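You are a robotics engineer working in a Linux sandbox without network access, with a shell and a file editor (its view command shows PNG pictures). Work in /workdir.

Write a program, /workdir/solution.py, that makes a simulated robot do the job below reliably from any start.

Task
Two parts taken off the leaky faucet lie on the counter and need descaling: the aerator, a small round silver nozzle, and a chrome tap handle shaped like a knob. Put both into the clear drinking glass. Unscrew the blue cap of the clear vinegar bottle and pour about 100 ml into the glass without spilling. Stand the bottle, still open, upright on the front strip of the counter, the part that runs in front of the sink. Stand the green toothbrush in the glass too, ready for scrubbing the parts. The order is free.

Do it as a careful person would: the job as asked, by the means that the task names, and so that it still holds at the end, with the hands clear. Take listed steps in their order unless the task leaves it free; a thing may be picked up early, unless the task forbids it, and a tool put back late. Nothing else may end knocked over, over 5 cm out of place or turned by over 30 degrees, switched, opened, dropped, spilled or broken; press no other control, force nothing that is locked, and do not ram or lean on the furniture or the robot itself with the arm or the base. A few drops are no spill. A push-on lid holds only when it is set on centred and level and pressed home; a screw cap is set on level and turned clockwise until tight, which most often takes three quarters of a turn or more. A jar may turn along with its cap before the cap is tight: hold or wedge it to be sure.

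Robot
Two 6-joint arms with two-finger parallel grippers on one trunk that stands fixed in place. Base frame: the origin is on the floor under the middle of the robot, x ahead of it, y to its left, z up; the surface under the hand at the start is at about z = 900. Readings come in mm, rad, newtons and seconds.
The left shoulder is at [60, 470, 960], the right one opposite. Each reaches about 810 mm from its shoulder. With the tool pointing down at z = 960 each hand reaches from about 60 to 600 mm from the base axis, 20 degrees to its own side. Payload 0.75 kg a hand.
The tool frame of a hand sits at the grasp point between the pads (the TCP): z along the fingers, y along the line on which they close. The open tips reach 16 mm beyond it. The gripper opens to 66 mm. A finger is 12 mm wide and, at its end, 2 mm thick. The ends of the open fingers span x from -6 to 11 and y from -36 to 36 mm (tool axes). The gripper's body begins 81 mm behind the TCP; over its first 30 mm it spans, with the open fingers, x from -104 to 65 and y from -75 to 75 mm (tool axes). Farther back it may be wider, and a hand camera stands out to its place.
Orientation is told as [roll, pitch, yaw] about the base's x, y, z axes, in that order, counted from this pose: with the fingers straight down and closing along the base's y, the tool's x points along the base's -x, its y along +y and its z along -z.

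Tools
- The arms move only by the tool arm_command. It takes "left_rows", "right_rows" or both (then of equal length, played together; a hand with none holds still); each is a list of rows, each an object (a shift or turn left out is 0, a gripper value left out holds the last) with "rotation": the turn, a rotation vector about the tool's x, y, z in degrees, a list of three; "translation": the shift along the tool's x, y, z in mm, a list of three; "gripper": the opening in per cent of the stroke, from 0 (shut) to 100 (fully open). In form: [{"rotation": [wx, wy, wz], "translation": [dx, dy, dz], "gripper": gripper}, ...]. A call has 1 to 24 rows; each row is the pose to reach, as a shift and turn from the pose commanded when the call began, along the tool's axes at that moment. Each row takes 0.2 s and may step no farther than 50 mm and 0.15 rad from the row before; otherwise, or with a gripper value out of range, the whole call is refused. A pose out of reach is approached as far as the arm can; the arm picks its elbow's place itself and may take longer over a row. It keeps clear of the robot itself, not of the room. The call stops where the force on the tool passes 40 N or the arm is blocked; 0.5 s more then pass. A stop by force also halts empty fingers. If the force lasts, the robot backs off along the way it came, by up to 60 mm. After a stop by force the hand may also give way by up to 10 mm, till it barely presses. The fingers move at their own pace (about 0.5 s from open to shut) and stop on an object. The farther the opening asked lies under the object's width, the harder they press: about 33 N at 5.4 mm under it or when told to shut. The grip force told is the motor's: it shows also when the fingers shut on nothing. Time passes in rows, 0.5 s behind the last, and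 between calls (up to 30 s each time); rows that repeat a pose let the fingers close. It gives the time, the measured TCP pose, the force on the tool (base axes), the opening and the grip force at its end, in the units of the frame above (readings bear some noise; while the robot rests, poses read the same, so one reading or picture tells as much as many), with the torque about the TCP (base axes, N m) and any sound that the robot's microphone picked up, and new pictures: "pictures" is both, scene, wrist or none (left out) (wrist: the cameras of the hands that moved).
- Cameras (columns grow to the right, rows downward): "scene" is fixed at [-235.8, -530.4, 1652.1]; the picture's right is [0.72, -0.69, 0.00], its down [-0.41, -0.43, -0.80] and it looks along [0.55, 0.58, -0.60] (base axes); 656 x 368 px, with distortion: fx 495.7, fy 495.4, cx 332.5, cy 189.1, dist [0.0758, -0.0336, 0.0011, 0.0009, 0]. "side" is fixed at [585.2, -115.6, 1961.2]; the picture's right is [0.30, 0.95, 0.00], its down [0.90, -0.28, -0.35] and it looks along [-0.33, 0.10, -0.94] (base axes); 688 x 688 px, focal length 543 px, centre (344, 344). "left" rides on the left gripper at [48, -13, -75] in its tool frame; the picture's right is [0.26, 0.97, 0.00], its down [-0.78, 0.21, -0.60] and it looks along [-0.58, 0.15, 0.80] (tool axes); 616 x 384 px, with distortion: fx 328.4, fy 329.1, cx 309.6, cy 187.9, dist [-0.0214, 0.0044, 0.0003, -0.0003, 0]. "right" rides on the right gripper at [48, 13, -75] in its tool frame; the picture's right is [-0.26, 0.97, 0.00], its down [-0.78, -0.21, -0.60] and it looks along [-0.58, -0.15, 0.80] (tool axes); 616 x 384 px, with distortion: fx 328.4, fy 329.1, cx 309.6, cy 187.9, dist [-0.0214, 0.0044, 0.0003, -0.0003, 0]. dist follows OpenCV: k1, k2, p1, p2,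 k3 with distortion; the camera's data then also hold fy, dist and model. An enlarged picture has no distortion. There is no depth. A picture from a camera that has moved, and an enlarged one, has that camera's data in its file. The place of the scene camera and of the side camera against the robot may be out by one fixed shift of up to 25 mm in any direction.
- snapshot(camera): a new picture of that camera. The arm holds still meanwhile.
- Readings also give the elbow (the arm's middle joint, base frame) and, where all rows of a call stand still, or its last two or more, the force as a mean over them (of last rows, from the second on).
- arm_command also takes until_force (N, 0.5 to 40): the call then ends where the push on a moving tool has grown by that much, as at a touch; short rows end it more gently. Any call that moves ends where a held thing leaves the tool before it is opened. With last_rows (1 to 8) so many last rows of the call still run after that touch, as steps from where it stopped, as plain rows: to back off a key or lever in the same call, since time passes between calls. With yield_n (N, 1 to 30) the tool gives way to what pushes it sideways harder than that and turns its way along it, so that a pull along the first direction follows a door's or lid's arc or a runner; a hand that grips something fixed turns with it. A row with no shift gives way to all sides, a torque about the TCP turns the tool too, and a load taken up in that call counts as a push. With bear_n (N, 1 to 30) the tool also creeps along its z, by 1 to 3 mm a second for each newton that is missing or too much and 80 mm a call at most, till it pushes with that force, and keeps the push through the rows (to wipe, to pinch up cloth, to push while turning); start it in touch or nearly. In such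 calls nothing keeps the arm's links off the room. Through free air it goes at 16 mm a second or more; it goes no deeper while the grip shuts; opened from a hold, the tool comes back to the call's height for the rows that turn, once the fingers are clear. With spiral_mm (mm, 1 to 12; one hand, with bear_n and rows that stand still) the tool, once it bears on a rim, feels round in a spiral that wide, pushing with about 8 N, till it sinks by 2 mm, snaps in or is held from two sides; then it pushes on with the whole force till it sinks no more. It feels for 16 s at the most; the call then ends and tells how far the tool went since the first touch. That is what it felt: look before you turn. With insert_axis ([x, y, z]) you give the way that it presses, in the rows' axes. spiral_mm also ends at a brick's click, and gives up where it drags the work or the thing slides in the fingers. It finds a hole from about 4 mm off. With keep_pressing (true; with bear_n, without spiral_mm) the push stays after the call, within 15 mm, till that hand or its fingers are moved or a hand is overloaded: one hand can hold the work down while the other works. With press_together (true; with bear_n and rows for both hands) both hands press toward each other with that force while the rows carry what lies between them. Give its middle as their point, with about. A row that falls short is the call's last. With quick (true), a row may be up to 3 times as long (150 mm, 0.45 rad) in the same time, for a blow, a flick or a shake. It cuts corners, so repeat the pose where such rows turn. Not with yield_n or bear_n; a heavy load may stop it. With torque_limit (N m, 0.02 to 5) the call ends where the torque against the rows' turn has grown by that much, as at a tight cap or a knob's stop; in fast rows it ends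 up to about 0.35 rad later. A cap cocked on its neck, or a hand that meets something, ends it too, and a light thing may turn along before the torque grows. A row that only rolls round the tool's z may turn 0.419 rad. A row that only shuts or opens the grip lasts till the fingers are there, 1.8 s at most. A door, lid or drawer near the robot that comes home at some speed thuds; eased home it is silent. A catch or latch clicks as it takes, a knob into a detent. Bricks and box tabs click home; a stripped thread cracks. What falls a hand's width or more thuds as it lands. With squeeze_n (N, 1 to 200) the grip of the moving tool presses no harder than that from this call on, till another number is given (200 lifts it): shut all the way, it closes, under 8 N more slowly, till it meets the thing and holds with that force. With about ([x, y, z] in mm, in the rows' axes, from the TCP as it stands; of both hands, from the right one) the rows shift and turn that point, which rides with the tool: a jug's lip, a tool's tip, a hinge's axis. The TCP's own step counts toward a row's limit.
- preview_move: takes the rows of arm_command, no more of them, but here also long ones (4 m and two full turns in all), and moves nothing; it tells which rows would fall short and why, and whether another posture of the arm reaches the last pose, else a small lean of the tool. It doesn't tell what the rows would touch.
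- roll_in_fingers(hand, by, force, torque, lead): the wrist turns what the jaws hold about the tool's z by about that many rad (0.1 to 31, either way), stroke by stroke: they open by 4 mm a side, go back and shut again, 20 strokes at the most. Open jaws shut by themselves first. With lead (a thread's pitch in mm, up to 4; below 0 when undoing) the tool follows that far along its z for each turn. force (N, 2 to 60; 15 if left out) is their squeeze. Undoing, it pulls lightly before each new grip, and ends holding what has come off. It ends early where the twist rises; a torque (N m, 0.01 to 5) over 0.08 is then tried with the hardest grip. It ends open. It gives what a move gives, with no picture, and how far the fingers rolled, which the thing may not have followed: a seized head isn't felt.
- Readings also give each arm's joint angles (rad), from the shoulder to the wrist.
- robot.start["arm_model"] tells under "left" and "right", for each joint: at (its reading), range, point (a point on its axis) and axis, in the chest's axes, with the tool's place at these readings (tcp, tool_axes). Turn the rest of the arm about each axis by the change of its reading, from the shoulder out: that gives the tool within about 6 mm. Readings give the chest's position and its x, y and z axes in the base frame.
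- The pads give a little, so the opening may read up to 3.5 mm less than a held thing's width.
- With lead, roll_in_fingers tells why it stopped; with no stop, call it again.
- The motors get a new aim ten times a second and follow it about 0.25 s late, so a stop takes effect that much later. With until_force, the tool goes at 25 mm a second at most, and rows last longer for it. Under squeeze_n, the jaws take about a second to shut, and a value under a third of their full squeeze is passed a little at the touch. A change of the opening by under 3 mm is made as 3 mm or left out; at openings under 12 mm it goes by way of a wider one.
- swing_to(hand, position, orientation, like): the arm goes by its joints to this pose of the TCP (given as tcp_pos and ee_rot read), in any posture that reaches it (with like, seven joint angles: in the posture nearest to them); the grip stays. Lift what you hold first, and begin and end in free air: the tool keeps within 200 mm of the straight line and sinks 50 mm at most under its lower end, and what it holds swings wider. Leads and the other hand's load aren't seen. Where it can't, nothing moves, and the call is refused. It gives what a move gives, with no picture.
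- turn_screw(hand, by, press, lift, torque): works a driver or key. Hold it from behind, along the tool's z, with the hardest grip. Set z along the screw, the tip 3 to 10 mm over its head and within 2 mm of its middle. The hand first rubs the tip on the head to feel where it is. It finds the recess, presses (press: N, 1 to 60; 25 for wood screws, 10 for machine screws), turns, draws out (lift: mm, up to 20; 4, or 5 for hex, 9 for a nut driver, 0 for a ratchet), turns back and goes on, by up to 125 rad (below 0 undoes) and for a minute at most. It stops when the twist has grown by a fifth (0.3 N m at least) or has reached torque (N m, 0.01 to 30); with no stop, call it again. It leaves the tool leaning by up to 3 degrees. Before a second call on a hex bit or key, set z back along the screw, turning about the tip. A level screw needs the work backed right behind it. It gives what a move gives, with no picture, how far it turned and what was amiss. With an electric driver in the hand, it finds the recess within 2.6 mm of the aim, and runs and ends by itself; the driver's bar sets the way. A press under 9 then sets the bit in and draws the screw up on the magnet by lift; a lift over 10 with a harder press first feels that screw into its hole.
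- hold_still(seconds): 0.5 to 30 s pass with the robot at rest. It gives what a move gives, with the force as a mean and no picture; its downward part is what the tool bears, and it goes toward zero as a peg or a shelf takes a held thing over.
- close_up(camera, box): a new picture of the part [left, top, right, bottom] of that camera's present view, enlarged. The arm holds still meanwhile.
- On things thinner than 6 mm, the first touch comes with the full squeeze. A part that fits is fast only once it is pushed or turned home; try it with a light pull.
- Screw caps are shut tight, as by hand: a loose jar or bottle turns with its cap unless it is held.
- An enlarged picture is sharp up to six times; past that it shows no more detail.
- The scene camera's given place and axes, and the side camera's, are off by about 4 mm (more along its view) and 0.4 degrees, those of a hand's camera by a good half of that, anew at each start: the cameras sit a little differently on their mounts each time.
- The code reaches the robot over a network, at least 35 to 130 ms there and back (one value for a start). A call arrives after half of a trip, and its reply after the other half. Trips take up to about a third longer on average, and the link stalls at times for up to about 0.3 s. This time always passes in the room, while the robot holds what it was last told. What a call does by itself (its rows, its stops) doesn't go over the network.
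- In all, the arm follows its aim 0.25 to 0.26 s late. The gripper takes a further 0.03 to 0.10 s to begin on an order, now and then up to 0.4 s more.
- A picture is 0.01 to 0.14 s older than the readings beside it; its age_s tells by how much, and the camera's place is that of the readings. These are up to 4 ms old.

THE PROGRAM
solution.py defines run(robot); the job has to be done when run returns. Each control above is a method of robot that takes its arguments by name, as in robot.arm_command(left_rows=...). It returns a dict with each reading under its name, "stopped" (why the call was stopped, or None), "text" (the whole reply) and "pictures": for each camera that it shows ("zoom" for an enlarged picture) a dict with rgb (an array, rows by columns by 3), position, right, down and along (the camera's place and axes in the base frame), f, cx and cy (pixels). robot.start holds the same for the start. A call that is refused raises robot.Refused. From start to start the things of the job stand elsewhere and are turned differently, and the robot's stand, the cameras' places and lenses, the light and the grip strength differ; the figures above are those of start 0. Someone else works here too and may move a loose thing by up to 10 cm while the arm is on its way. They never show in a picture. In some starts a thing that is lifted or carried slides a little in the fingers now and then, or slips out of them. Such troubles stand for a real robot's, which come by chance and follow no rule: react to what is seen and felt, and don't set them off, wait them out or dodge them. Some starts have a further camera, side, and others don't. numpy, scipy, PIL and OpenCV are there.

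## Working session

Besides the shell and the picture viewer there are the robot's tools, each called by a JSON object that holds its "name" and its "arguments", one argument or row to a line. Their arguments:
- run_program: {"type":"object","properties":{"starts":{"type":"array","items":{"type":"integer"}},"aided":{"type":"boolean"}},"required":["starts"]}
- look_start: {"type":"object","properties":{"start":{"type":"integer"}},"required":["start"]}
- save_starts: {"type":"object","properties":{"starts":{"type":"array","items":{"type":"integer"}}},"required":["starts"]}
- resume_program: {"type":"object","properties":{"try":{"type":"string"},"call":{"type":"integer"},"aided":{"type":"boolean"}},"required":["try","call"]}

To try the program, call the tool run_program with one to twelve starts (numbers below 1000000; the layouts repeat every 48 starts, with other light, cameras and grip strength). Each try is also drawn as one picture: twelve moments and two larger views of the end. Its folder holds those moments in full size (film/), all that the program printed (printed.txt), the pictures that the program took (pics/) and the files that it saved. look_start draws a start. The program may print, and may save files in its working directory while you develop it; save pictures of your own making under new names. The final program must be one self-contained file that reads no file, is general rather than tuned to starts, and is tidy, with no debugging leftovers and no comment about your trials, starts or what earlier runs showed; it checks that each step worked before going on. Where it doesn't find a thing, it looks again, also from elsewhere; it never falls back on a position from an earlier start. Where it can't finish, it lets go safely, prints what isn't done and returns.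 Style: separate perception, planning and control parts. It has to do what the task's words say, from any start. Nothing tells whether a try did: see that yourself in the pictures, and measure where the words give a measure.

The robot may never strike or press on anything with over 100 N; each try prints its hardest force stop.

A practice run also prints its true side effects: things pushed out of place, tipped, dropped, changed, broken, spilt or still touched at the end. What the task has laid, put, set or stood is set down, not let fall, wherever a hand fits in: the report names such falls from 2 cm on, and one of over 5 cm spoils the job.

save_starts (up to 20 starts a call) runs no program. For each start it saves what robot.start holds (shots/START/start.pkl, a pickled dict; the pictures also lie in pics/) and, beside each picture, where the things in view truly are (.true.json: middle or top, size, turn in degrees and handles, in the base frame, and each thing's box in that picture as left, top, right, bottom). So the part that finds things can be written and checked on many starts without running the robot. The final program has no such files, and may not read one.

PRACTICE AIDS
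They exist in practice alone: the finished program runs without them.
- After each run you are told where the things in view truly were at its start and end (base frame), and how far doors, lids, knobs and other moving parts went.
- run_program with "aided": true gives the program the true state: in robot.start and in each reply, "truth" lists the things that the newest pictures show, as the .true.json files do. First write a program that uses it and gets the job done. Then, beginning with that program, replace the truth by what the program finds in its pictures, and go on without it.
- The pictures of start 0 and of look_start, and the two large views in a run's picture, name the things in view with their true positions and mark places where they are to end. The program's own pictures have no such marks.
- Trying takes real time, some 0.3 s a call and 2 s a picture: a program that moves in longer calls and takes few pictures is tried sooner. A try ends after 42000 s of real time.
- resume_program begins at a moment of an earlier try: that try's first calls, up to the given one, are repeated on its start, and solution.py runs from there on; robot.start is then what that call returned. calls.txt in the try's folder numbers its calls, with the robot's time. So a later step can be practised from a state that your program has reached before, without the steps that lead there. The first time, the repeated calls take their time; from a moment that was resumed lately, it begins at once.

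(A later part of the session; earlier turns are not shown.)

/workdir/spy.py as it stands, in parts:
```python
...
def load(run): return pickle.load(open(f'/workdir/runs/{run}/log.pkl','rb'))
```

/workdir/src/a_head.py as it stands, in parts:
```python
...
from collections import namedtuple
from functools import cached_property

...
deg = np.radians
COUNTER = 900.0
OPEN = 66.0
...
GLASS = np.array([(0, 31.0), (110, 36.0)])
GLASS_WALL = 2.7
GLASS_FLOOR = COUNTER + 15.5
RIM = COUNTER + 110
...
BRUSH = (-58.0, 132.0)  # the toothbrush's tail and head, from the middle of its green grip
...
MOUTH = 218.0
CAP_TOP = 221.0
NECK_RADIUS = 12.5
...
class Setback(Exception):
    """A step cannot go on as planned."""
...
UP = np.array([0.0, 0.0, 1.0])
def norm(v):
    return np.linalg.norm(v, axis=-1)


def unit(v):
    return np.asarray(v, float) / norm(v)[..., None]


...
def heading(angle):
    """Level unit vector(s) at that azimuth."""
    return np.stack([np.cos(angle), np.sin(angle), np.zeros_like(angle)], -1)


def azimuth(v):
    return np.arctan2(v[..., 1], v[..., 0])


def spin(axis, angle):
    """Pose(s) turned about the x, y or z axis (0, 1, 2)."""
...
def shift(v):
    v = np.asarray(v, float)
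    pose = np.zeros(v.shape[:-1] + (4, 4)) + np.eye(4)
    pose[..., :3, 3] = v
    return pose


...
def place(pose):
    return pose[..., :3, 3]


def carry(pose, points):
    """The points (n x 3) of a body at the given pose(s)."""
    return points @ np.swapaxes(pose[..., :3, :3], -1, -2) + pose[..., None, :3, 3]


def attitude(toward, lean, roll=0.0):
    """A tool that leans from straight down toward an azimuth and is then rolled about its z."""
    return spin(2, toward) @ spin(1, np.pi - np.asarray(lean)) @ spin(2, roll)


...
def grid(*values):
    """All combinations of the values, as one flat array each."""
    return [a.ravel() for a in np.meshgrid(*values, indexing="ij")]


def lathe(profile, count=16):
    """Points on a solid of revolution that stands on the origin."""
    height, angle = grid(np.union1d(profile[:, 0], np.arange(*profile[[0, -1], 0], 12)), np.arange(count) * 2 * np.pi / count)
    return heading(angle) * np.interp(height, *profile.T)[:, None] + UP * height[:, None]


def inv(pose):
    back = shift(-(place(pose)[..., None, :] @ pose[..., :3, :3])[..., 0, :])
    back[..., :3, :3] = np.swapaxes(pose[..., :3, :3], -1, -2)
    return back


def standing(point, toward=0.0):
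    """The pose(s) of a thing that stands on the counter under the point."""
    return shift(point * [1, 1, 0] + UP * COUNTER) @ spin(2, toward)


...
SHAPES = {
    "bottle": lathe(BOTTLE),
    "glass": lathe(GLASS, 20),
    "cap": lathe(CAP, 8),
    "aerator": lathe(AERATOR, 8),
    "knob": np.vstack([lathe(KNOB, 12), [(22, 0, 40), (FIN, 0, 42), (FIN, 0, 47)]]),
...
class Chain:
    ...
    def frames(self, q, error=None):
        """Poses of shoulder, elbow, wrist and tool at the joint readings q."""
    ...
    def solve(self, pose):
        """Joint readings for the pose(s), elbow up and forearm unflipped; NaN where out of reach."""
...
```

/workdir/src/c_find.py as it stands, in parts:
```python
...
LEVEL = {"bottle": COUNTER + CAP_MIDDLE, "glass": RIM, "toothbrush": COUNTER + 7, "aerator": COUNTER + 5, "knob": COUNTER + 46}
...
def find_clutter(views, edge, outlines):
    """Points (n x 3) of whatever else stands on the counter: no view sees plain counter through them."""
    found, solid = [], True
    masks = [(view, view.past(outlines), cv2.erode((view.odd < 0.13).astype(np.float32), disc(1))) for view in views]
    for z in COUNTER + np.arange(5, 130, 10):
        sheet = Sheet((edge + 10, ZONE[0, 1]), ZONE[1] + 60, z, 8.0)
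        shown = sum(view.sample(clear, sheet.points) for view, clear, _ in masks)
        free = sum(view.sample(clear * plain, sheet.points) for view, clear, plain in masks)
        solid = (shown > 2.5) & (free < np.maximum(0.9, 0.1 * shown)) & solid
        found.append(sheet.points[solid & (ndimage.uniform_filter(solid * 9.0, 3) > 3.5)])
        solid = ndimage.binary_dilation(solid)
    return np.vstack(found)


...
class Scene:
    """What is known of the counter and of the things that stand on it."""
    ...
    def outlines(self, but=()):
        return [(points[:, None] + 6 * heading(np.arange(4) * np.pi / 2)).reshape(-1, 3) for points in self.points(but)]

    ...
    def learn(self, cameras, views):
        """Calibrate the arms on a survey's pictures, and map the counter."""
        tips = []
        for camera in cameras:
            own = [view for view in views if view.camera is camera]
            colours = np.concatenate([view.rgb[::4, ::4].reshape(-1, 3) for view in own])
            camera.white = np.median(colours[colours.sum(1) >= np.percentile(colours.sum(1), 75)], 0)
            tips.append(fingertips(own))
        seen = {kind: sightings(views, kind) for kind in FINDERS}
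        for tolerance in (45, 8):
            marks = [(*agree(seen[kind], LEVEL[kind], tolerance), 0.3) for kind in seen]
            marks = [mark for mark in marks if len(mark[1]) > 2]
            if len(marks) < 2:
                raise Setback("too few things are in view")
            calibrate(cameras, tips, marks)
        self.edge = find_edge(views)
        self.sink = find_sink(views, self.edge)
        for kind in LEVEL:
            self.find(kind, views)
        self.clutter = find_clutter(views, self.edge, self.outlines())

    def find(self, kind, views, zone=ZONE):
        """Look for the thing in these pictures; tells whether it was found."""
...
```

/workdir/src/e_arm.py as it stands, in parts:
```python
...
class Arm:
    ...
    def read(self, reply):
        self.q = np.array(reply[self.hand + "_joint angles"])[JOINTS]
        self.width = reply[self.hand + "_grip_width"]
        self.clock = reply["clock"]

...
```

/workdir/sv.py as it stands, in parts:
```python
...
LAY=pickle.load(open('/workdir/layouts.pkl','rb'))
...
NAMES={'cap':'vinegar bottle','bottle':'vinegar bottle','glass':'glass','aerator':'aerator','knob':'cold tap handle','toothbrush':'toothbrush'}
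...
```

View /workdir/v/a.png

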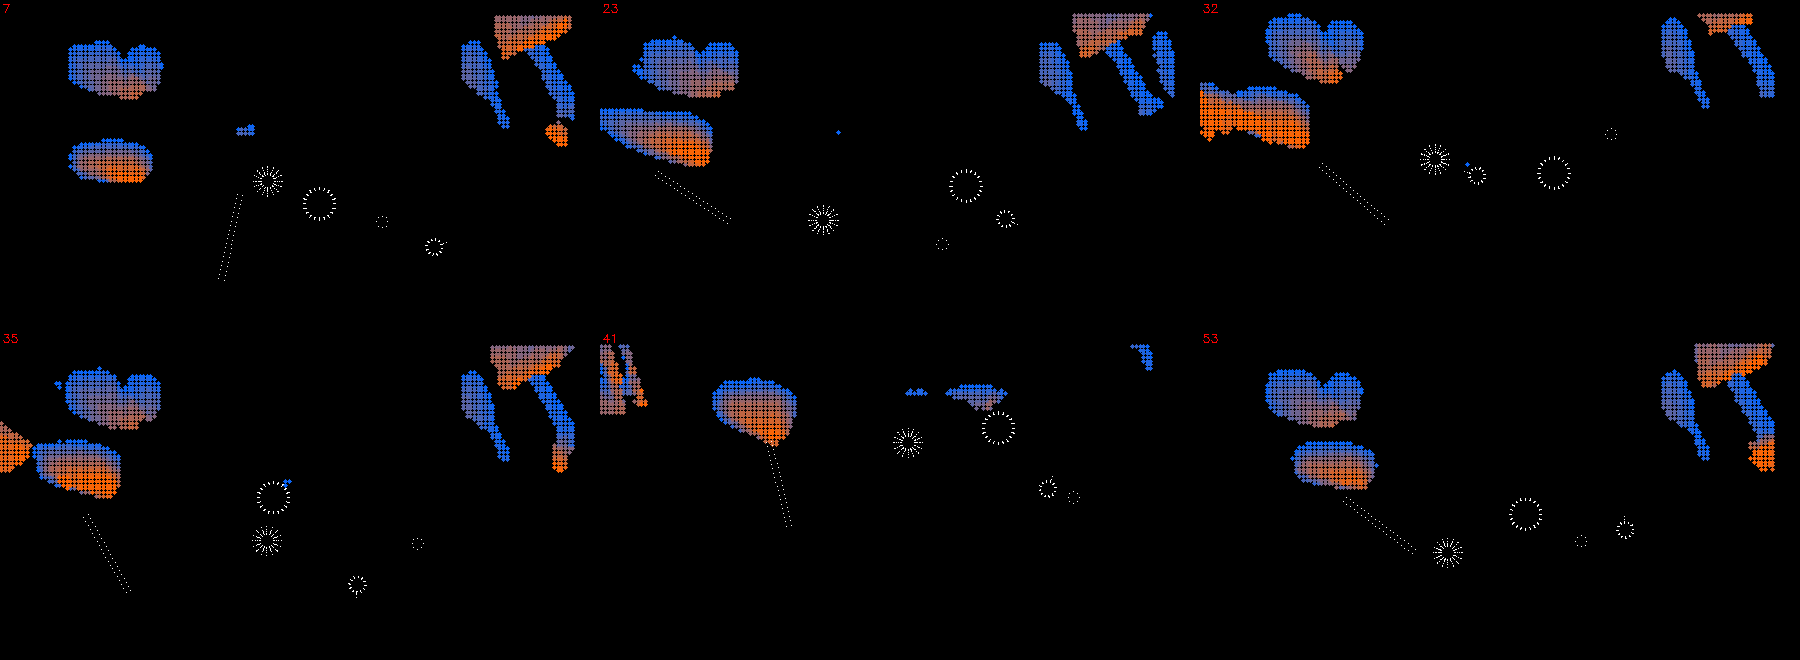

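```bash
cd /workdir && python - <<'E'
s=open('src/c_find.py').read()
s=s.replace("np.arange(5, 130, 10)","np.arange(5, 90, 10)")
s=s.replace('''        self.clutter = find_clutter(views, self.edge, self.outlines())
''','''        clutter = find_clutter(views, self.edge, self.outlines())
        self.clutter = clutter[cKDTree(np.vstack(self.points())[:, :2]).query(clutter[:, :2])[0] > 25]
''')
open('src/c_find.py','w').write(s)
E
cat > src/d_plan.py <<'E'


# ======================================================================================
# Planning
# ======================================================================================

Held = namedtuple("Held", "kind pose")      # the thing's pose in the tool's frame
Option = namedtuple("Option", "merit pose")
NO_OPTION = Option(-np.inf, None)

MARGIN = 28.0
PARK = deg([-20, -20, 60, 35, 95, 145])
POLE = lathe(np.array([(830, 40.0), (1700, 40.0)]))
PALM = np.array([(0, y, -103, 28) for y in (-50, -17, 17, 50)] + [(-40, 0, -105, 25), (-80, 0, -105, 25), (45, 15, -90, 25),
                (45, -15, -90, 25), (0, 0, -140, 38), (0, 0, -170, 38), (0, 0, -200, 38)], float)
FINGER = np.array([4.0, 16, 30, 46, 64])    # depths behind the fingertip
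GAPE = {"bottle": OPEN, "cap": 50.0, "aerator": 46.0, "knob": 56.0, "toothbrush": 38.0}
WIDTH = {"bottle": (48, 66), "cap": (26, 35), "aerator": (19, 28), "knob": (27, 41), "toothbrush": (8, 19)}
# Where the tool stops on its way to a grasp, in the grasp's frame; it looks at the first two.
APPROACH = {"bottle": [(-66, 0, -95), (-66, 0, -60), (-66, 0, 0)], "aerator": [(12, 0, -85), (0, 0, -35)],
            "knob": [(12, 0, -85), (0, 0, -35)], "toothbrush": [(50, 0, -100), (38, 0, -55), (0, 0, -30)]}
LIFT = {"bottle": 35.0, "cap": 45.0, "aerator": 45.0, "knob": 45.0, "toothbrush": 45.0}
# Tilt of the bottle in degrees, and how far its lip is then short of the glass's middle and over the rim.
POUR = np.array([(0, 76, 145), (30, 50, 98), (45, 33, 60), (60, 14, 33), (80, 14, 22), (100, 14, 17)], float)


def raised(pose, height):
    return shift(UP * height) @ pose


def facing(pose):
    """The azimuth toward which a tool with level fingers leans."""
    return azimuth(pose[..., :3, 1]) - np.pi / 2


def approach(kind, grasp):
    return grasp[..., None, :, :] @ shift(APPROACH[kind] + [(0, 0, 0)])


def departure(kind, pose):
    """The tool's way from a thing that it has set down."""
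    if kind == "bottle":
        return approach(kind, pose)[..., ::-1, :, :]
    return pose[..., None, :, :] @ shift([(0, 0, 0), (0, 0, -55)])


def insertion(kind, pose):
    """The tool's way into the glass: a place to look from, one above the rim and the pose itself."""
    above = raised(pose, 125 if kind == "toothbrush" else 65)
    return np.stack([above @ shift((25, 0, -30)), above, pose], -3)


def pouring(glass, held, toward, side, tilt):
    """Tool pose(s) that tilt the bottle over the glass; side +1 pours to the tool's right."""
    back, height = (np.interp(np.degrees(tilt), POUR[:, 0], POUR[:, i])[..., None] for i in (1, 2))
    lip = carry(held.pose, UP[None] * MOUTH)[0] - [0, side * NECK_RADIUS, 0]
    spot = place(glass) + UP * (RIM - COUNTER + height) + heading(toward + side * np.pi / 2) * back
    return shift(spot) @ attitude(toward, np.pi / 2, side * tilt) @ shift(-lip)


def wall_gap(points):
    """How near the points (in the glass's frame) come to its wall."""
    middle = np.interp(points[..., 2], *GLASS.T) - GLASS_WALL / 2
    return np.hypot(norm(points[..., :2]) - middle, np.maximum(points[..., 2] - GLASS[-1, 0], 0)).min(-1) - GLASS_WALL / 2


def finger_edges(opening):
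    depth, side, face, edge = grid(np.arange(0, 66, 4.0), [-1, 1], [0, 1], [-1, 1])
    return np.c_[3 + edge * (5.5 + 0.2 * depth), side * (opening / 2 + face * (2 + 0.35 * depth)), 16 - depth]


def spheres(chain, q, opening, held=None):
    """Middles and radii of balls that cover the arm; the first ones are the fingers and what they hold."""
    depth, side = grid(FINGER, [-1, 1])
    balls = np.c_[np.full_like(depth, 3), side * (opening / 2 + 1 + 0.175 * depth), 16 - depth, 6 + 0.2 * depth]
    if held:
        points = SHAPES[held.kind]
        balls = np.vstack([np.pad(carry(held.pose, points[::len(points) // 70 * 2 + 1]), ((0, 0), (0, 1))), balls])
    balls = np.vstack([balls, PALM])
    shoulder, elbow, wrist, tool = chain.frames(q)
    share = np.linspace(0.2, 1, 5)[:, None]
    links = [place(a)[..., None, :] * share + place(b)[..., None, :] * (1 - share) for a, b in ((elbow, shoulder), (elbow, wrist))]
    return np.concatenate([carry(tool, balls[:, :3]), *links], -2), np.r_[balls[:, 3], np.full(10, 38.0)]


class Room:
    """The room that one arm has, with its fingers set and its load in hand."""

    def __init__(self, scene, arm, opening, held=None, but=(), other=None):
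        self.chain, self.opening, self.held = arm.chain, opening, held
        self.tree = cKDTree(np.vstack([POLE, scene.clutter, *scene.points(but)]))
        self.other = other and spheres(other.chain, other.goal, other.width, other.held)

    def gaps(self, middles, radii):
        gaps = np.minimum(self.tree.query(middles, distance_upper_bound=120)[0], 120) - radii
        if self.other:
            apart = norm(middles[..., None, :] - self.other[0]) - self.other[1]
            gaps = np.minimum(gaps, apart.min(-1) - radii)
        return gaps

    def clearance(self, q, landing=False):
        """The arm's least distance from anything; when landing, fingers and load may touch the counter."""
        middles, radii = spheres(self.chain, q, self.opening, self.held)
        heights = middles[..., 2] - radii - COUNTER
        return np.minimum(self.gaps(middles, radii).min(-1), heights[..., -len(PALM) - 10 if landing else 0:].min(-1))

    def rate(self, ways, least=8.0):
        """Merit of each way (ways x poses): its clearance, less for awkward postures; -inf if it cannot be gone."""
        q = self.chain.solve(np.concatenate([ways[:, :1]] + [
            shift((place(ways[:, i + 1]) - place(ways[:, i])) * -share)[:, None] @ ways[:, i + 1, None]
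            for i in range(ways.shape[1] - 1) for share in (0.5, 0)], 1))
        merit = np.full(len(ways), -np.inf)
        fit = ~np.isnan(q).any((1, 2)) & (abs(np.diff(q, axis=1)).max((1, 2), initial=0) < 0.8)
        if fit.any():
            q = q[fit]
            wrist = place(self.chain.frames(q)[2]) - self.chain.shoulder
            clearance = self.clearance(q, landing=True).min(1)
            awkward = np.maximum(norm(wrist) - 570, 0) / 4 + np.maximum(170 - norm(wrist[..., :2]), 0) / 4 \
                + np.maximum(0.35 - abs(q[..., 4]), 0) * 20 + abs(q[..., 3]) * 4 + np.maximum(abs(q[..., 5]) - 2.6, 0) * 20
            merit[fit] = np.where(clearance > least, np.minimum(clearance, MARGIN) - awkward.max(1), -np.inf)
        return merit


def best(merits, poses):
    index = np.argmax(merits) if len(merits) else None
    return NO_OPTION if index is None or np.isinf(merits[index]) else Option(merits[index], poses[index])


class Planner:
    """Chooses hands, grasps, places and paths."""

    def __init__(self, scene, arms):
        self.scene, self.arms = scene, arms

    def other(self, arm):
        return self.arms[arm is self.arms[0]]

    def room(self, arm, but=()):
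        """The arm's room as things stand now, the other arm included."""
        return Room(self.scene, arm, arm.width, arm.held, but, self.other(arm))

    def route(self, arm, goal):
        """Joint waypoints to the goal, with clear straight lines between them."""
        if np.isnan(goal).any():
            raise Setback(f"a pose is out of the {arm.hand} arm's reach")
        room, chain, ends = self.room(arm), arm.chain, np.array([arm.goal, goal])
        allowed, end_balls = room.clearance(ends) - 3, spheres(chain, ends, OPEN)[0]
        nodes = [arm.goal, goal, *self.detours(arm, arm.goal), *self.detours(arm, goal)]
        balls = spheres(chain, np.array(nodes), OPEN)[0]
        length = norm(balls[:, None] - balls).max(-1) + 60 * abs(np.array(nodes)[:, None] - nodes).max(-1) + 80

        @lru_cache(maxsize=None)
        def free(i, j):
            path = np.linspace(nodes[i], nodes[j], int(length[i, j] / 25))
            away = norm(spheres(chain, path, OPEN)[0][:, None] - end_balls).max(-1)
            if arm.held and arm.held.kind == "bottle":
                wrist, tool = chain.frames(path)[2:]
                if (tool @ arm.held.pose)[:, 2, 2].min() < 0.85 or norm((place(wrist) - chain.shoulder)[:, :2]).min() < 110:
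                    return False
            return (room.clearance(path) > np.minimum(MARGIN, (allowed + 0.12 * away).min(1))).all()

        stops = range(2, len(nodes))
        ways = [(0, *via, 1) for count in (0, 1, 2) for via in itertools.permutations(stops, count)]
        for way in sorted(ways, key=lambda way: length[way[:-1], way[1:]].sum()):
            if free(*way[-2:]) and all(map(free, way[:-1], way[1:])):
                return [nodes[i] for i in way[1:]]
        raise Setback(f"the {arm.hand} arm has no clear path")

    @staticmethod
    def detours(arm, q):
        """Postures above and behind q, and drawn-in ones at the same azimuth."""
        tool = arm.chain.tool(q)
        up, back = grid([0, 60, 130, 220, 320], [0, 70, 160, 280])
        moved = arm.chain.solve(shift(UP * up[1:, None] - heading(arm.chain.toward(place(tool))) * back[1:, None]) @ tool)
        drawn = [[q[0], *deg(shape), q[5]] for shape in ((-20, 60, 0, 100), (-20, 45, 0, 60), (-30, 80, 0, 0))]
        return [*moved[abs(moved - q).max(1) < 1.7], *np.array(drawn)]

    def grasps(self, arm, kind, thing):
        """Tool poses that take the thing, what each then holds, and their merits."""
        plane, toward = arm.chain.toward(place(thing)), azimuth(thing[:3, 0])
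        if kind == "bottle":
            skew, lean = grid(deg(np.arange(-48, 49, 8)), [np.pi / 2])
            way, cost, spot, pad = plane + skew, 10 * abs(skew), UP * 120, (0, 0, -14)
        else:
            if kind == "toothbrush":
                skew, lean = grid(deg([-14, -7, 0, 7, 14]), deg(np.arange(-40, 41, 10)))
                way, cost, spot = toward + np.pi + skew, 40 * abs(skew), -17 * thing[:3, 0]
                toward = toward + skew
            else:
                skew, lean = grid(deg(np.arange(-150, 151, 15)), deg(np.arange(0, 61, 10)))
                way, cost, spot = plane + skew, 2 * abs(skew), np.zeros(3)
            height = 1.5 + 4 * np.cos(lean) + 5 * abs(np.sin(lean))
            if kind == "knob":
                across = abs(np.sin(way - toward))
                height, cost = np.full_like(lean, 38), cost + np.where(across > 0.6, np.inf, 6 * across)
            cost, spot, pad = cost + 8 * abs(lean), spot + UP * height[:, None], (3, 0, 12)
        poses = shift(place(thing) + spot) @ attitude(way, lean) @ shift(-np.array(pad))
        helds = inv(poses) @ shift(place(thing)) @ spin(2, toward)
        ways = np.concatenate([approach(kind, poses), raised(poses, LIFT[kind])[:, None]], 1)
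        return poses, helds, Room(self.scene, arm, GAPE[kind], but=[kind]).rate(ways) - cost

    def grasp(self, kind, use):
        """The arm and pose to take the thing with: one that can go on to use it, or else one that can pass it on."""
        options = [(merit, arm, pose, Held(kind, held)) for arm in self.arms if not arm.held
                   for pose, held, merit in zip(*self.grasps(arm, kind, self.scene.things[kind])) if merit > -np.inf]
        options.sort(key=lambda option: -option[0])
        for sequel in (use, self.relay):
            chosen, top = None, -np.inf
            for merit, arm, pose, held in options:
                if merit + MARGIN <= top:
                    break
                total = merit + sequel(arm, held).merit
                if total > top:
                    chosen, top = (arm, pose, held), total
            if chosen:
                return chosen
        raise Setback(f"no hand can take the {kind}")

    def spots(self, arm, held, low, high):
        """Tool poses that set the held thing down in that part of the counter, where it then is, and their merits."""
        x, y, skew = grid(np.arange(low[0], high[0] + 1, 25.0), np.arange(low[1], high[1] + 1, 30.0), deg([-24, 0, 24]))
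        upright = standing(np.c_[x, y, 0 * x])
        yaw = arm.chain.toward(place(upright)) + skew - facing(inv(held.pose))
        things = upright @ spin(2, yaw)
        poses = things @ inv(held.pose)
        loaded = Room(self.scene, arm, WIDTH[held.kind][1], held, [held.kind])
        merits = loaded.rate(np.stack([raised(poses, LIFT[held.kind]), poses], 1), least=18)
        merits += Room(self.scene, arm, GAPE[held.kind], but=[held.kind]).rate(departure(held.kind, poses)) - MARGIN
        return poses, things, merits - 8 * abs(skew)

    def relay(self, arm, held):
        """Where to set the thing down so that the other arm can take it."""
        other, edge = self.other(arm), self.scene.edge
        poses, things, merits = self.spots(arm, held, (edge + 55, -270), (edge + 205, 270))
        reach = norm(place(things) - other.chain.shoulder)
        overhang = np.maximum(edge + 15 - carry(things, SHAPES[held.kind])[..., 0].min(1), 0)
        merits = merits - np.maximum(reach - 480, 0) / 8 - overhang
        shortlist = np.argsort(-merits)[:4]
        shortlist = shortlist[merits[shortlist] > -np.inf]
        return best([merits[i] + self.grasps(other, held.kind, things[i])[2].max() - MARGIN for i in shortlist], poses[shortlist])

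    def rest(self, arm, held):
        """Where to leave the thing: out of the arms' way, and the bottle in front of the sink."""
        scene = self.scene
        span = 210 if held.kind == "bottle" else 570
        poses, things, merits = self.spots(arm, held, (scene.edge + 60, scene.sink - span), (scene.edge + 215, scene.sink + span))
        lanes = [np.linspace(place(pose), worker.chain.shoulder, 20)[:, :2] for kind, pose in scene.things.items()
                 for worker in self.arms if kind not in (held.kind, "cap") and (
                     kind == "glass" or norm(place(pose) - worker.chain.shoulder) <= norm(place(pose) - self.other(worker).chain.shoulder))]
        aside = cKDTree(np.vstack(lanes)).query(place(things)[:, :2])[0]
        return best(merits + np.minimum(aside, 190) / 4, poses)

    def station(self, arm, held):
        """A pose that holds the bottle out to the other hand, leaning toward it."""
        other = self.other(arm)
        x, y, z = grid([190.0, 220, 250], other.side * np.array([85, 115, 145]), [1045.0, 1070])
        points = np.c_[x, y, z]
        lean = other.chain.toward(points)
        poses = shift(points) @ spin(2, lean) @ spin(1, deg(-15)) @ spin(2, -lean) @ attitude(arm.chain.toward(points), np.pi / 2)
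        poses = poses @ shift((0, 0, 14))
        merits = Room(self.scene, arm, OPEN, held, ["bottle"]).rate(poses[:, None])
        merits += Room(self.scene, other, OPEN, but=["bottle"]).rate(np.stack([
            self.cap_grasp(other, poses @ held.pose) @ shift(-UP * back) for back in (55, 0)], 1))
        return best(merits - norm(points - [220, other.side * 115, 1045]) / 10, poses)

    @staticmethod
    def cap_grasp(arm, bottle):
        top = bottle @ shift(UP * (CAP_TOP + 2))
        local = (heading(arm.chain.toward(place(top)))[..., None, :] @ bottle[..., :3, :3])[..., 0, :]
        return top @ attitude(azimuth(local), 0.0)

    def pour(self, arm, held):
        """The direction of the tool and the side to pour to, as the option's pose."""
        glass, tilts = self.scene.things["glass"], deg([0, 20, 40, 60, 80, 100])
        choices, ways, costs = [], [], []
        for side, skew in itertools.product((1, -1), deg(np.arange(-45, 46, 15))):
            toward = arm.chain.toward(place(glass))
            for _ in range(3):
                toward = arm.chain.toward(place(pouring(glass, held, toward, side, deg(85)))) + skew
            choices.append((toward, side))
            ways.append(pouring(glass, held, toward, side, tilts))
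            costs.append(6 * abs(skew) + 4 * (side != arm.side))
        return best(Room(self.scene, arm, OPEN, held, ["bottle", "glass"]).rate(np.array(ways)) - costs, choices)

    def drop(self, arm, held):
        """The pose that has the held part as deep in the glass as the opened fingers allow, and the knob upright."""
        glass, shape = self.scene.things["glass"], carry(held.pose, SHAPES[held.kind])
        lean, ahead, depth = grid(deg(np.arange(0, 75, 5)), np.arange(-12.0, 13, 3), np.arange(6.0, 62, 4))
        poses = shift(np.c_[ahead, 0 * ahead, GLASS[-1, 0] - depth]) @ attitude(0.0, lean) @ shift(-(shape.max(0) + shape.min(0)) / 2)
        tilt = np.arccos(np.clip((poses @ held.pose)[:, 2, 2], -1, 1)) * (held.kind == "knob")
        poses, lean, depth, tilt, ahead = (a[tilt < deg(11)] for a in (poses, lean, depth, tilt, ahead))
        gap = wall_gap(carry(poses, np.vstack([shape, finger_edges(WIDTH[held.kind][1])])))
        merits = np.where(gap > 2, np.minimum(gap, 5) * 3 + depth / 3 - 25 * tilt - abs(ahead) / 6 - 25, -np.inf)
        chosen = [np.where(lean == value, merits, -np.inf).argmax() for value in np.unique(lean[merits > -np.inf])]
        index, skew = grid(np.array(chosen, int), deg(np.arange(-45, 46, 15)))
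        poses = standing(place(glass), arm.chain.toward(place(glass)) + skew) @ poses[index]
        room = Room(self.scene, arm, WIDTH[held.kind][1], held, [held.kind, "glass"])
        return best(room.rate(insertion(held.kind, poses)) + np.minimum(merits[index], 0) - 2 * abs(skew), poses)

    def stand(self, arm, held, aside=np.zeros(3)):
        """The pose that has the toothbrush's head on the glass's floor, that far off its middle."""
        tip = carry(held.pose, np.array([(BRUSH[1], 0, 7.0)]))[0]
        spot = place(self.scene.things["glass"]) + aside + UP * (GLASS_FLOOR - COUNTER)
        skew, tilt = grid(deg(np.arange(-60, 61, 10)), deg([-6, 0, 6]))
        upright = np.arctan2(held.pose[0, 0], held.pose[2, 0])
        poses = shift(spot) @ attitude(arm.chain.toward(spot) + skew, upright + tilt) @ shift(-tip)
        ways = insertion(held.kind, poses)
        merits = Room(self.scene, arm, GAPE[held.kind], held, [held.kind, "glass"]).rate(ways)
        merits += Room(self.scene, arm, GAPE[held.kind], but=[held.kind]).rate(departure(held.kind, poses), least=5) - MARGIN
        return best(merits - 60 * abs(tilt) - 3 * abs(skew), poses)

    def viewpoint(self, arm, kind, target, rise, distance, skew=0.0):
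        """Joints that give the arm's camera a clear view of the target from about that elevation and distance."""
        turned, tipped, factor, roll, off = grid(deg(np.arange(-60, 61, 15)), deg([-10, 0, 10]), [1, 1.25, 1.55, 1.9, 2.3],
                                                 deg([-150, -70, 0, 70, 150]), deg([36, 50]))
        sight = shift(target) @ attitude(arm.chain.toward(target) + turned, np.pi / 2 - rise - tipped, roll)
        eyes = sight @ shift(-UP * distance * factor[:, None])
        poses = eyes @ spin(1, off) @ shift(-place(arm.camera.lens.mount))
        line = target - sight[:, None, :3, 2] * np.linspace(70, distance * factor, 8).T[..., None]
        unhidden = self.room(arm, [kind]).gaps(line, 0).min(1)
        merits = self.room(arm).rate(poses[:, None], least=20) + np.minimum(unhidden, 55) - 25 * abs(tipped) \
            - 8 * factor - abs(roll) - 4 * off - 6 * abs(turned - skew)
        option = best(merits, poses)
        if option.pose is None:
            raise Setback(f"the {arm.hand} camera has no view of the {kind}")
        return arm.chain.solve(option.pose)
E
sed -i 's/from functools import cached_property/from functools import cached_property, lru_cache/' src/a_head.py
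cat > t_plan.py <<'E'
from sv import *
import time,sys
ST=pickle.load(open('/workdir/shots/0/start.pkl','rb'))
def scene_of(s):
    L=LAY[s%48]; sc=Scene(); top=L['counter front strip']['top']; sc.edge=top[0]-140; sc.sink=top[1]
    for k in LEVEL:
        t=L[NAMES[k]]; c=np.array(t['centre']); yaw=deg(t['yaw'])
        if k=='toothbrush': c=c-37*heading(yaw)
        if k=='knob': c=c-4*heading(yaw)
        sc.things[k]=standing(c,yaw)
    if 'scrubbing brush' in L:
        t=L['scrubbing brush']; sc.clutter=carry(standing(np.array(t['centre']),deg(t['yaw'])),np.stack(grid(np.arange(-90,91,10.),np.arange(-40,41,10.),np.arange(5,90,10.)),-1))
    return sc
def d(p): 
    return 'az%.0f lean%.0f'%(np.degrees(facing(p)),np.degrees(np.arctan2(-p[2,0],-p[2,2])))
if __name__=='__main__':
  for s in (map(int,sys.argv[1:]) if sys.argv[1:] else range(48)):
    sc=scene_of(s); r=types.SimpleNamespace(start=ST); arms=[Arm(r,h) for h in('left','right')]; P=Planner(sc,arms); out=[]; t=time.time()
    for a in arms: a.goal=a.q=PARK
    for kind,use in(('bottle',P.pour),('aerator',P.drop),('knob',P.drop),('toothbrush',P.stand)):
        try:
            for i in range(3):
                arm,pose,held=P.grasp(kind,use); o=use(arm,held)
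                if o.pose is not None: break
                o=P.relay(arm,held); sc.things[kind]=o.pose@held.pose; out.append('RELAY%.0f'%o.merit)
            m=P.grasps(arm,kind,sc.things[kind]); m=m[2][np.argmin(abs(m[0]-pose).sum((1,2)))]
            out.append(f'{kind[:2]}:{arm.hand[0]} {m:.0f}/{o.merit:.0f}')
            del sc.things[kind]
            if kind=='bottle':
                out.append('st%.0f'%P.station(arm,held).merit); c=Held('cap',shift((0,0,18))@spin(1,np.pi)); o=P.rest(P.other(arm),c); sc.things['cap']=o.pose@c.pose
                o=P.rest(arm,held); sc.things['bottle']=o.pose@held.pose; out.append('rest%.0f'%o.merit)
            elif kind!='toothbrush': out.append('z%.0f l%.0f'%(carry(o.pose@held.pose,SHAPES[kind])[:,2].min(),np.degrees(np.arccos(-o.pose[2,2]))))
        except Setback as e: out.append('FAIL '+str(e))
    print(s,'%.0fs'%(time.time()-t),*out,flush=True)
E
export OMP_NUM_THREADS=1 OPENBLAS_NUM_THREADS=1; python t_plan.py 0 7 19 41
```

```text
0 3s bo:l 28/28 st54 rest57 ae:r 28/22 z983 l20 kn:r 20/21 z971 l20 to:l 16/20
7 3s bo:l 28/28 st54 rest53 ae:r 27/20 z985 l30 kn:r 18/23 z971 l30 to:l 28/21
19 2s RELAY17 bo:r 28/24 st54 rest67 ae:r 2/23 z978 l20 kn:r 21/24 z967 l20 RELAY-25 to:r -6/15
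41 2s bo:r 24/24 st54 rest59 ae:r 26/16 z992 l45 kn:r 19/18 z974 l45 RELAY-31 to:r 2/19
```

```bash
cd /workdir && export OMP_NUM_THREADS=1 OPENBLAS_NUM_THREADS=1; python t_plan.py
```

```text
0 3s bo:l 28/28 st54 rest57 ae:r 28/22 z983 l20 kn:r 20/21 z971 l20 to:l 16/20
1 2s bo:l 23/28 st54 rest71 ae:r 26/20 z987 l30 kn:r 23/21 z975 l30 to:l 26/28
2 2s bo:l 28/28 st51 rest62 ae:r 27/19 z993 l40 kn:r 22/21 z975 l40 to:l 26/28
3 2s bo:l 28/28 st54 rest61 ae:r 28/21 z986 l25 kn:r 21/23 z971 l30 to:l 12/22
4 1s bo:l 28/27 st54 rest66 ae:r 23/21 z989 l30 kn:r 23/23 z971 l30 to:l 26/27
5 2s bo:l 26/28 st54 rest59 ae:r 27/20 z989 l35 kn:r 22/19 z975 l30 to:l 17/24
6 2s bo:l 22/28 st54 rest62 ae:r 28/21 z986 l30 kn:r 21/22 z972 l30 to:l 26/28
7 3s bo:l 28/28 st54 rest53 ae:r 27/20 z985 l30 kn:r 18/23 z971 l30 to:l 28/21
8 3s bo:l 28/27 st54 rest76 ae:r 28/21 z983 l20 kn:r 24/21 z967 l20 to:l 22/27
9 1s bo:l 28/28 st54 rest68 ae:r 6/24 z982 l15 kn:r 24/22 z964 l10 to:l 26/28
10 2s bo:l 28/28 st54 rest70 ae:r 28/20 z986 l30 kn:r 19/22 z972 l30 to:l 26/28
11 1s bo:l 28/28 st54 rest76 ae:r 28/25 z983 l0 kn:r 23/25 z964 l10 to:l 26/28
12 3s bo:r 28/28 st52 rest60 ae:r 28/19 z993 l40 kn:r 18/21 z976 l40 to:l 26/24
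13 2s bo:l 28/27 st54 rest53 ae:r 26/6 z992 l50 kn:r 20/12 z976 l50 to:l 26/20
14 3s bo:r 20/28 st54 rest60 ae:r 28/21 z986 l30 kn:r 19/23 z971 l30 to:l 26/13
15 2s bo:l 28/26 st54 rest64 ae:r 28/20 z989 l35 kn:r 23/20 z970 l35 to:l 26/25
16 2s bo:l 27/28 st51 rest58 ae:r 24/20 z997 l40 kn:l 19/23 z971 l30 to:l 26/21
17 1s bo:l 28/28 st54 rest60 ae:r 28/25 z982 l5 kn:r 20/23 z972 l10 to:l 26/23
18 2s bo:r 26/27 st54 rest55 ae:r 20/5 z992 l50 kn:r 15/16 z979 l50 RELAY2 to:r 20/17
19 2s RELAY17 bo:r 28/24 st54 rest67 ae:r 2/23 z978 l20 kn:r 21/24 z967 l20 RELAY-25 to:r -6/15
20 3s bo:r 28/24 st54 rest59 ae:r 27/21 z986 l30 kn:r 18/23 z971 l30 RELAY-2 to:r 20/25
21 1s bo:l 28/28 st54 rest60 ae:r 24/21 z989 l30 kn:r 11/21 z975 l40 FAIL no hand can take the toothbrush
22 3s bo:l 28/27 st54 rest54 ae:r 27/19 z994 l35 kn:r 19/19 z975 l30 to:l 26/22
23 2s bo:l 19/27 st54 rest76 ae:r 27/22 z983 l20 kn:r 23/24 z967 l20 to:l 26/27
24 2s bo:l 28/28 st54 rest59 ae:r 25/20 z995 l35 kn:r 18/19 z970 l35 to:l -5/19
25 3s bo:l 28/28 st54 rest58 ae:r 28/21 z987 l25 kn:r 21/22 z972 l30 to:l 11/23
26 3s bo:l 28/28 st54 rest68 ae:r 28/20 z989 l35 kn:r 24/21 z971 l30 to:l 26/28
27 3s bo:r 28/28 st54 rest66 ae:r 27/21 z986 l25 kn:r 23/22 z968 l20 RELAY14 to:r 23/26
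28 3s bo:l 16/24 st54 rest47 ae:r 28/21 z986 l30 kn:r 19/21 z975 l30 to:l 18/15
29 1s bo:l 28/28 st54 rest76 ae:r 9/25 z978 l10 kn:r 24/23 z968 l10 to:l 21/28
30 1s bo:l 28/28 st54 rest63 ae:r 24/20 z994 l35 kn:r 19/21 z975 l30 to:l 28/22
31 3s bo:l 28/28 st54 rest56 ae:r 28/21 z986 l25 kn:r 22/21 z968 l20 to:l 28/19
32 1s bo:l 28/23 st54 rest55 ae:r 25/21 z989 l30 kn:r 7/21 z975 l40 to:l 26/28
33 1s bo:l 28/27 st54 rest58 ae:r 28/22 z983 l20 kn:r 22/24 z967 l20 to:l 26/23
34 3s bo:l 25/28 st54 rest63 ae:r 27/21 z985 l30 kn:r 18/23 z971 l30 to:l 26/28
35 18s bo:l 18/28 st51 rest60 RELAY-11 ae:l 3/22 z986 l25 kn:l 18/23 z972 l30 to:l 26/24
36 2s bo:l 28/27 st54 rest58 ae:r 25/21 z987 l30 kn:r 19/23 z971 l30 to:l 24/23
37 3s bo:l 28/28 st54 rest64 ae:r 28/20 z989 l35 kn:r 20/20 z971 l35 to:l 13/28
38 1s bo:l 26/28 st54 rest54 ae:r 26/19 z994 l40 kn:r 19/21 z975 l40 to:l 25/23
39 3s bo:r 25/26 st54 rest58 ae:r 27/20 z987 l30 kn:r 22/22 z971 l30 RELAY14 to:r 23/25
40 1s bo:r -0/24 st54 rest59 ae:r 26/12 z992 l45 kn:l 20/23 z971 l30 to:l 26/28
41 2s bo:r 24/24 st54 rest59 ae:r 26/16 z992 l45 kn:r 19/18 z974 l45 RELAY-31 to:r 2/19
42 2s bo:l 28/28 st54 rest58 ae:r 28/21 z986 l25 kn:r 22/23 z971 l30 to:l 26/23
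43 2s bo:l 28/28 st54 rest70 ae:r 28/23 z980 l15 kn:r 25/20 z966 l15 to:l 26/28
44 1s bo:l 28/28 st54 rest76 ae:r 28/24 z981 l10 kn:r 25/25 z964 l10 to:l 26/28
45 2s bo:l 28/28 st54 rest72 ae:r 28/23 z980 l15 kn:r 24/20 z966 l15 to:l 20/28Traceback (most recent call last):
  File "/workdir/t_plan.py", line 18, in <module>
    sc=scene_of(s); r=types.SimpleNamespace(start=ST); arms=[Arm(r,h) for h in('left','right')]; P=Planner(sc,arms); out=[]; t=time.time()
  File "/workdir/t_plan.py", line 5, in scene_of
    L=LAY[s%48]; sc=Scene(); top=L['counter front strip']['top']; sc.edge=top[0]-140; sc.sink=top[1]
                                 ~^^^^^^^^^^^^^^^^^^^^^^^
KeyError: 'counter front strip'
```

```bash
cd /workdir && export OMP_NUM_THREADS=1 OPENBLAS_NUM_THREADS=1; python - <<'E'
from t_plan import *
for s in (21,35,24,19,41,40,46,47):
    print(s,{k[:9]:(v.get('centre',v.get('top'))[:2],v['yaw']) for k,v in LAY[s].items()})
print(np.degrees(Arm(types.SimpleNamespace(start=ST),'left').chain.limits))
E
```

```text
21 {'aerator': ([360.0, -25.0], 149.0), 'glass': ([457.0, -53.0], 134.0), 'cold tap ': ([454.0, -151.0], 166.0), 'vinegar b': ([422.0, 113.0], -91.0), 'counter f': ([385.0, -50.0], -90.0), 'toothbrus': ([499.0, 387.0], 170.0), 'scrubbing': ([560.0, 506.0], -87.0)}
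35 {'aerator': ([390.0, -220.0], -25.0), 'glass': ([492.0, 97.0], -92.0), 'cold tap ': ([297.0, -88.0], 178.0), 'vinegar b': ([397.0, 111.0], 26.0), 'counter f': ([385.0, 0.0], -90.0), 'toothbrus': ([368.0, 464.0], -152.0), 'scrubbing': ([560.0, 520.0], -87.0)}
24 {'aerator': ([307.0, -136.0], 17.0), 'glass': ([493.0, -43.0], -159.0), 'cold tap ': ([377.0, -143.0], -23.0), 'vinegar b': ([430.0, 78.0], 170.0), 'counter f': ([385.0, -100.0], -90.0), 'toothbrus': ([481.0, 322.0], -83.0), 'scrubbing': ([560.0, 461.0], -87.0)}
19 {'aerator': ([550.0, -110.0], -14.0), 'glass': ([520.0, -190.0], 174.0), 'cold tap ': ([536.0, -289.0], -103.0), 'vinegar b': ([525.0, 180.0], 85.0), 'counter f': ([535.0, 50.0], -90.0), 'toothbrus': ([580.0, 322.0], 65.0)}
41 {'aerator': ([492.0, -342.0], 53.0), 'glass': ([644.0, -176.0], -90.0), 'cold tap ': ([513.0, -285.0], -12.0), 'vinegar b': ([612.0, 23.0], -33.0), 'counter f': ([585.0, -100.0], -90.0), 'toothbrus': ([521.0, 306.0], -167.0)}
40 {'aerator': ([410.0, -111.0], 25.0), 'glass': ([363.0, 126.0], -78.0), 'cold tap ': ([353.0, -96.0], 101.0), 'vinegar b': ([456.0, 104.0], 175.0), 'counter f': ([385.0, 0.0], -90.0), 'toothbrus': ([399.0, 507.0], -163.0)}
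46 {'aerator': ([351.0, -316.0], 59.0), 'glass': ([417.0, -12.0], -170.0), 'cold tap ': ([368.0, -155.0], -169.0), 'vinegar b': ([430.0, 89.0], -28.0), 'toothbrus': ([467.0, 156.0], 178.0), 'scrubbing': ([578.0, 403.0], -87.0)}
47 {'aerator': ([474.0, -314.0], 116.0), 'glass': ([451.0, -121.0], 142.0), 'cold tap ': ([294.0, -104.0], 10.0), 'vinegar b': ([430.0, 104.0], -68.0), 'counter f': ([385.0, -50.0], -90.0), 'toothbrus': ([466.0, 323.0], -110.0), 'scrubbing': ([560.0, 453.0], -87.0)}
[[-175.  175.]
 [-104.   70.]
 [   2.  178.]
 [-175.  175.]
 [-105.  126.]
 [-175.  175.]]
```

```bash
cd /workdir && python - <<'E'
s=open('src/d_plan.py').read()
a=s.index('    def grasps(self'); b=s.index('    def spots(self')
s=s[:a]+'''    def grasps(self, arm, kind, thing):
        """Tool poses that take the thing, what each then holds, and their merits."""
        plane, toward, pad, bank = arm.chain.toward(place(thing)), azimuth(thing[:3, 0]), (3, 0, 12), 0.0
        if kind == "bottle":
            skew, lean = grid(deg(np.arange(-48, 49, 8)), [np.pi / 2])
            way = toward = plane + skew
            cost, spot, pad = 10 * abs(skew), UP * 120, (0, 0, -14)
        elif kind == "toothbrush":
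            skew, lean, bank, along = grid(deg([-12, 0, 12]), deg(np.arange(-40, 41, 10)), deg([-12, 0, 12]), [-17.0, 0, 22])
            way, toward = toward + np.pi + skew, toward + skew
            cost = 40 * abs(skew) + 8 * abs(lean) + 40 * abs(bank) + (along + 17) / 3
            spot = along[:, None] * thing[:3, 0] + UP * (pad_height(lean) + 8 * abs(bank))[:, None]
        else:
            skew, lean = grid(deg(np.arange(-150, 151, 15)), deg(np.arange(0, 61, 10)))
            way, cost = plane + skew, 2 * abs(skew) + 8 * lean
            if kind == "knob":
                across = abs(np.sin(way - toward))
                cost, spot = cost + np.where(across > 0.6, np.inf, 6 * across), UP * 38
            else:
                toward, spot = way, UP * pad_height(lean)[:, None]
        poses = shift(place(thing) + spot) @ attitude(way, lean) @ spin(0, bank) @ shift(-np.array(pad))
        helds = inv(poses) @ shift(place(thing)) @ spin(2, toward)
        if kind == "toothbrush":
            helds[:, 1, 3] = -7 * helds[:, 1, 2]
        ways = np.concatenate([approach(kind, poses), raised(poses, LIFT[kind])[:, None]], 1)
        return poses, helds, Room(self.scene, arm, GAPE[kind], but=[kind]).rate(ways) - cost

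    def pick(self, arms, kind, thing, sequel, most=60):
        """The grasp that does best together with its sequel; the option's pose is (arm, tool pose, held)."""
        options = [(merit, arm, pose, Held(kind, held)) for arm in arms
                   for pose, held, merit in zip(*self.grasps(arm, kind, thing)) if merit > -np.inf]
        chosen, tried = NO_OPTION, set()
        for merit, arm, pose, held in sorted(options, key=lambda option: -option[0]):
            key = (arm, *np.round(held.pose[:3, :3].ravel() * 4), *np.round(held.pose[:3, 2] * 20), round(norm(place(held.pose)) / 9))
            if merit + MARGIN <= chosen.merit or key in tried or sum(old[0] is arm for old in tried) >= most:
                continue
            tried.add(key)
            chosen = max(chosen, Option(merit + sequel(arm, held).merit, (arm, pose, held)), key=lambda option: option.merit)
        return chosen

    def grasp(self, kind, use):
        """The arm, pose and hold to take the thing with: such that it can then be used, or else be passed on."""
        free, thing = [arm for arm in self.arms if not arm.held], self.scene.things[kind]
        choice = self.pick(free, kind, thing, use).pose
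        choice = choice or self.pick(free, kind, thing, lambda arm, held: self.relay(arm, held, use), most=4).pose
        if not choice:
            raise Setback(f"no hand can take the {kind}")
        return choice

'''+s[b:]
a=s.index('    def relay(self'); b=s.index('    def station(self')
s=s[:a]+'''    def relay(self, arm, held, use):
        """Where to set the thing down so that it can be taken anew, and then used."""
        edge = self.scene.edge
        poses, things, merits = self.spots(arm, held, (edge + 45, -270), (edge + 220, 330))
        merits = merits - np.maximum(edge + 15 - carry(things, SHAPES[held.kind])[..., 0].min(1), 0)
        for taker in sorted(self.arms, key=lambda worker: norm(place(self.scene.things["glass"]) - worker.chain.shoulder)):
            handy = merits - np.maximum(norm(place(things) - taker.chain.shoulder) - 480, 0) / 8
            shortlist = [i for i in np.argsort(-handy)[:4] if merits[i] > -np.inf]
            option = best([merits[i] + self.pick([taker], held.kind, things[i], use, most=8).merit - 2 * MARGIN for i in shortlist],
                          poses[shortlist])
            if option.pose is not None:
                return option
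        return NO_OPTION

    def rest(self, arm, held):
        """Where to leave the thing: out of the arms' way, and the bottle in front of the sink."""
        scene, lanes = self.scene, []
        span = 240 if held.kind == "bottle" else 570
        poses, things, merits = self.spots(arm, held, (scene.edge + 60, scene.sink - span), (scene.edge + 215, scene.sink + span))
        for kind in scene.things.keys() - {held.kind, "cap"}:
            ways = sorted((worker.chain.shoulder - place(scene.things[kind]) for worker in self.arms), key=norm)
            for way in ways if kind == "glass" else ways[:1]:
                lanes.append(place(scene.things[kind]) + np.arange(0, 340, 20)[:, None] * unit(way))
        aside = cKDTree(np.vstack(lanes)[:, :2]).query(place(things)[:, :2])[0]
        return best(merits + np.minimum(aside, 190) / 3, poses)

'''+s[b:]
s=s.replace('''def approach(kind, grasp):''','''def pad_height(lean):
    """How high the pads' middle stands when the fingertips just clear the counter."""
    return 1.5 + 4 * np.cos(lean) + 5 * abs(np.sin(lean))


def approach(kind, grasp):''')
s=s.replace('"toothbrush": 38.0}','"toothbrush": 34.0}')
open('src/d_plan.py','w').write(s)
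s=open('t_plan.py').read()
s=s.replace("P.relay(arm,held)","P.relay(arm,held,use)").replace("top=L['counter front strip']['top']","top=L.get('counter front strip',{'top':[435,-50]})['top']")
open('t_plan.py','w').write(s)
E
export OMP_NUM_THREADS=1 OPENBLAS_NUM_THREADS=1; python t_plan.py 0 13 18 19 20 21 24 27 35 39 40 41 46 47
```

```text
0 1s bo:l 28/28 st54 rest67 ae:r 28/22 z983 l20 kn:r 20/21 z971 l20 to:l 17/24
13 2s bo:l 28/27 st54 rest65 ae:r 26/9 z991 l50 kn:r 20/16 z976 l50 to:l 3/20
18 2s bo:r 26/27 st54 rest64 ae:r 20/5 z992 l50 kn:r 15/16 z979 l50 FAIL no hand can take the toothbrush
19 2s RELAY21 bo:r 28/24 st54 rest82 ae:r 2/23 z977 l20 kn:r 21/24 z967 l20 FAIL no hand can take the toothbrush
20 2s bo:r 28/24 st54 rest72 ae:r 27/21 z985 l30 kn:r 18/23 z971 l30 RELAY-5 to:r 10/23
21 1s bo:l 28/28 st54 rest76 ae:r 24/21 z989 l30 kn:r 11/21 z975 l40 to:l -10/17
24 2s bo:l 28/28 st54 rest69 ae:r 25/20 z994 l35 kn:r 18/19 z970 l35 to:l 6/19
27 2s bo:r 28/28 st54 rest80 ae:r 27/21 z986 l25 kn:r 23/22 z968 l20 RELAY12 to:r 22/24
35 4s bo:l 18/28 st52 rest71 RELAY-5 ae:l 2/22 z986 l25 kn:l 18/23 z972 l30 to:l 26/24
39 2s bo:r 25/28 st54 rest70 ae:r 27/20 z987 l30 kn:r 22/22 z971 l30 RELAY14 to:r 22/26
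40 1s bo:r -0/24 st54 rest70 ae:r 26/12 z992 l45 kn:l 20/23 z971 l30 to:l 26/28
41 2s bo:r 24/24 st54 rest78 ae:r 26/16 z992 l45 kn:r 19/18 z974 l45 FAIL no hand can take the toothbrush
46 1s bo:l 17/24 st54 rest49 ae:r 28/21 z985 l30 kn:r 20/23 z971 l30 to:l 12/16
47 1s bo:l 28/27 st54 rest81 ae:r 28/23 z980 l15 kn:r 24/20 z966 l15 to:l 3/23
```

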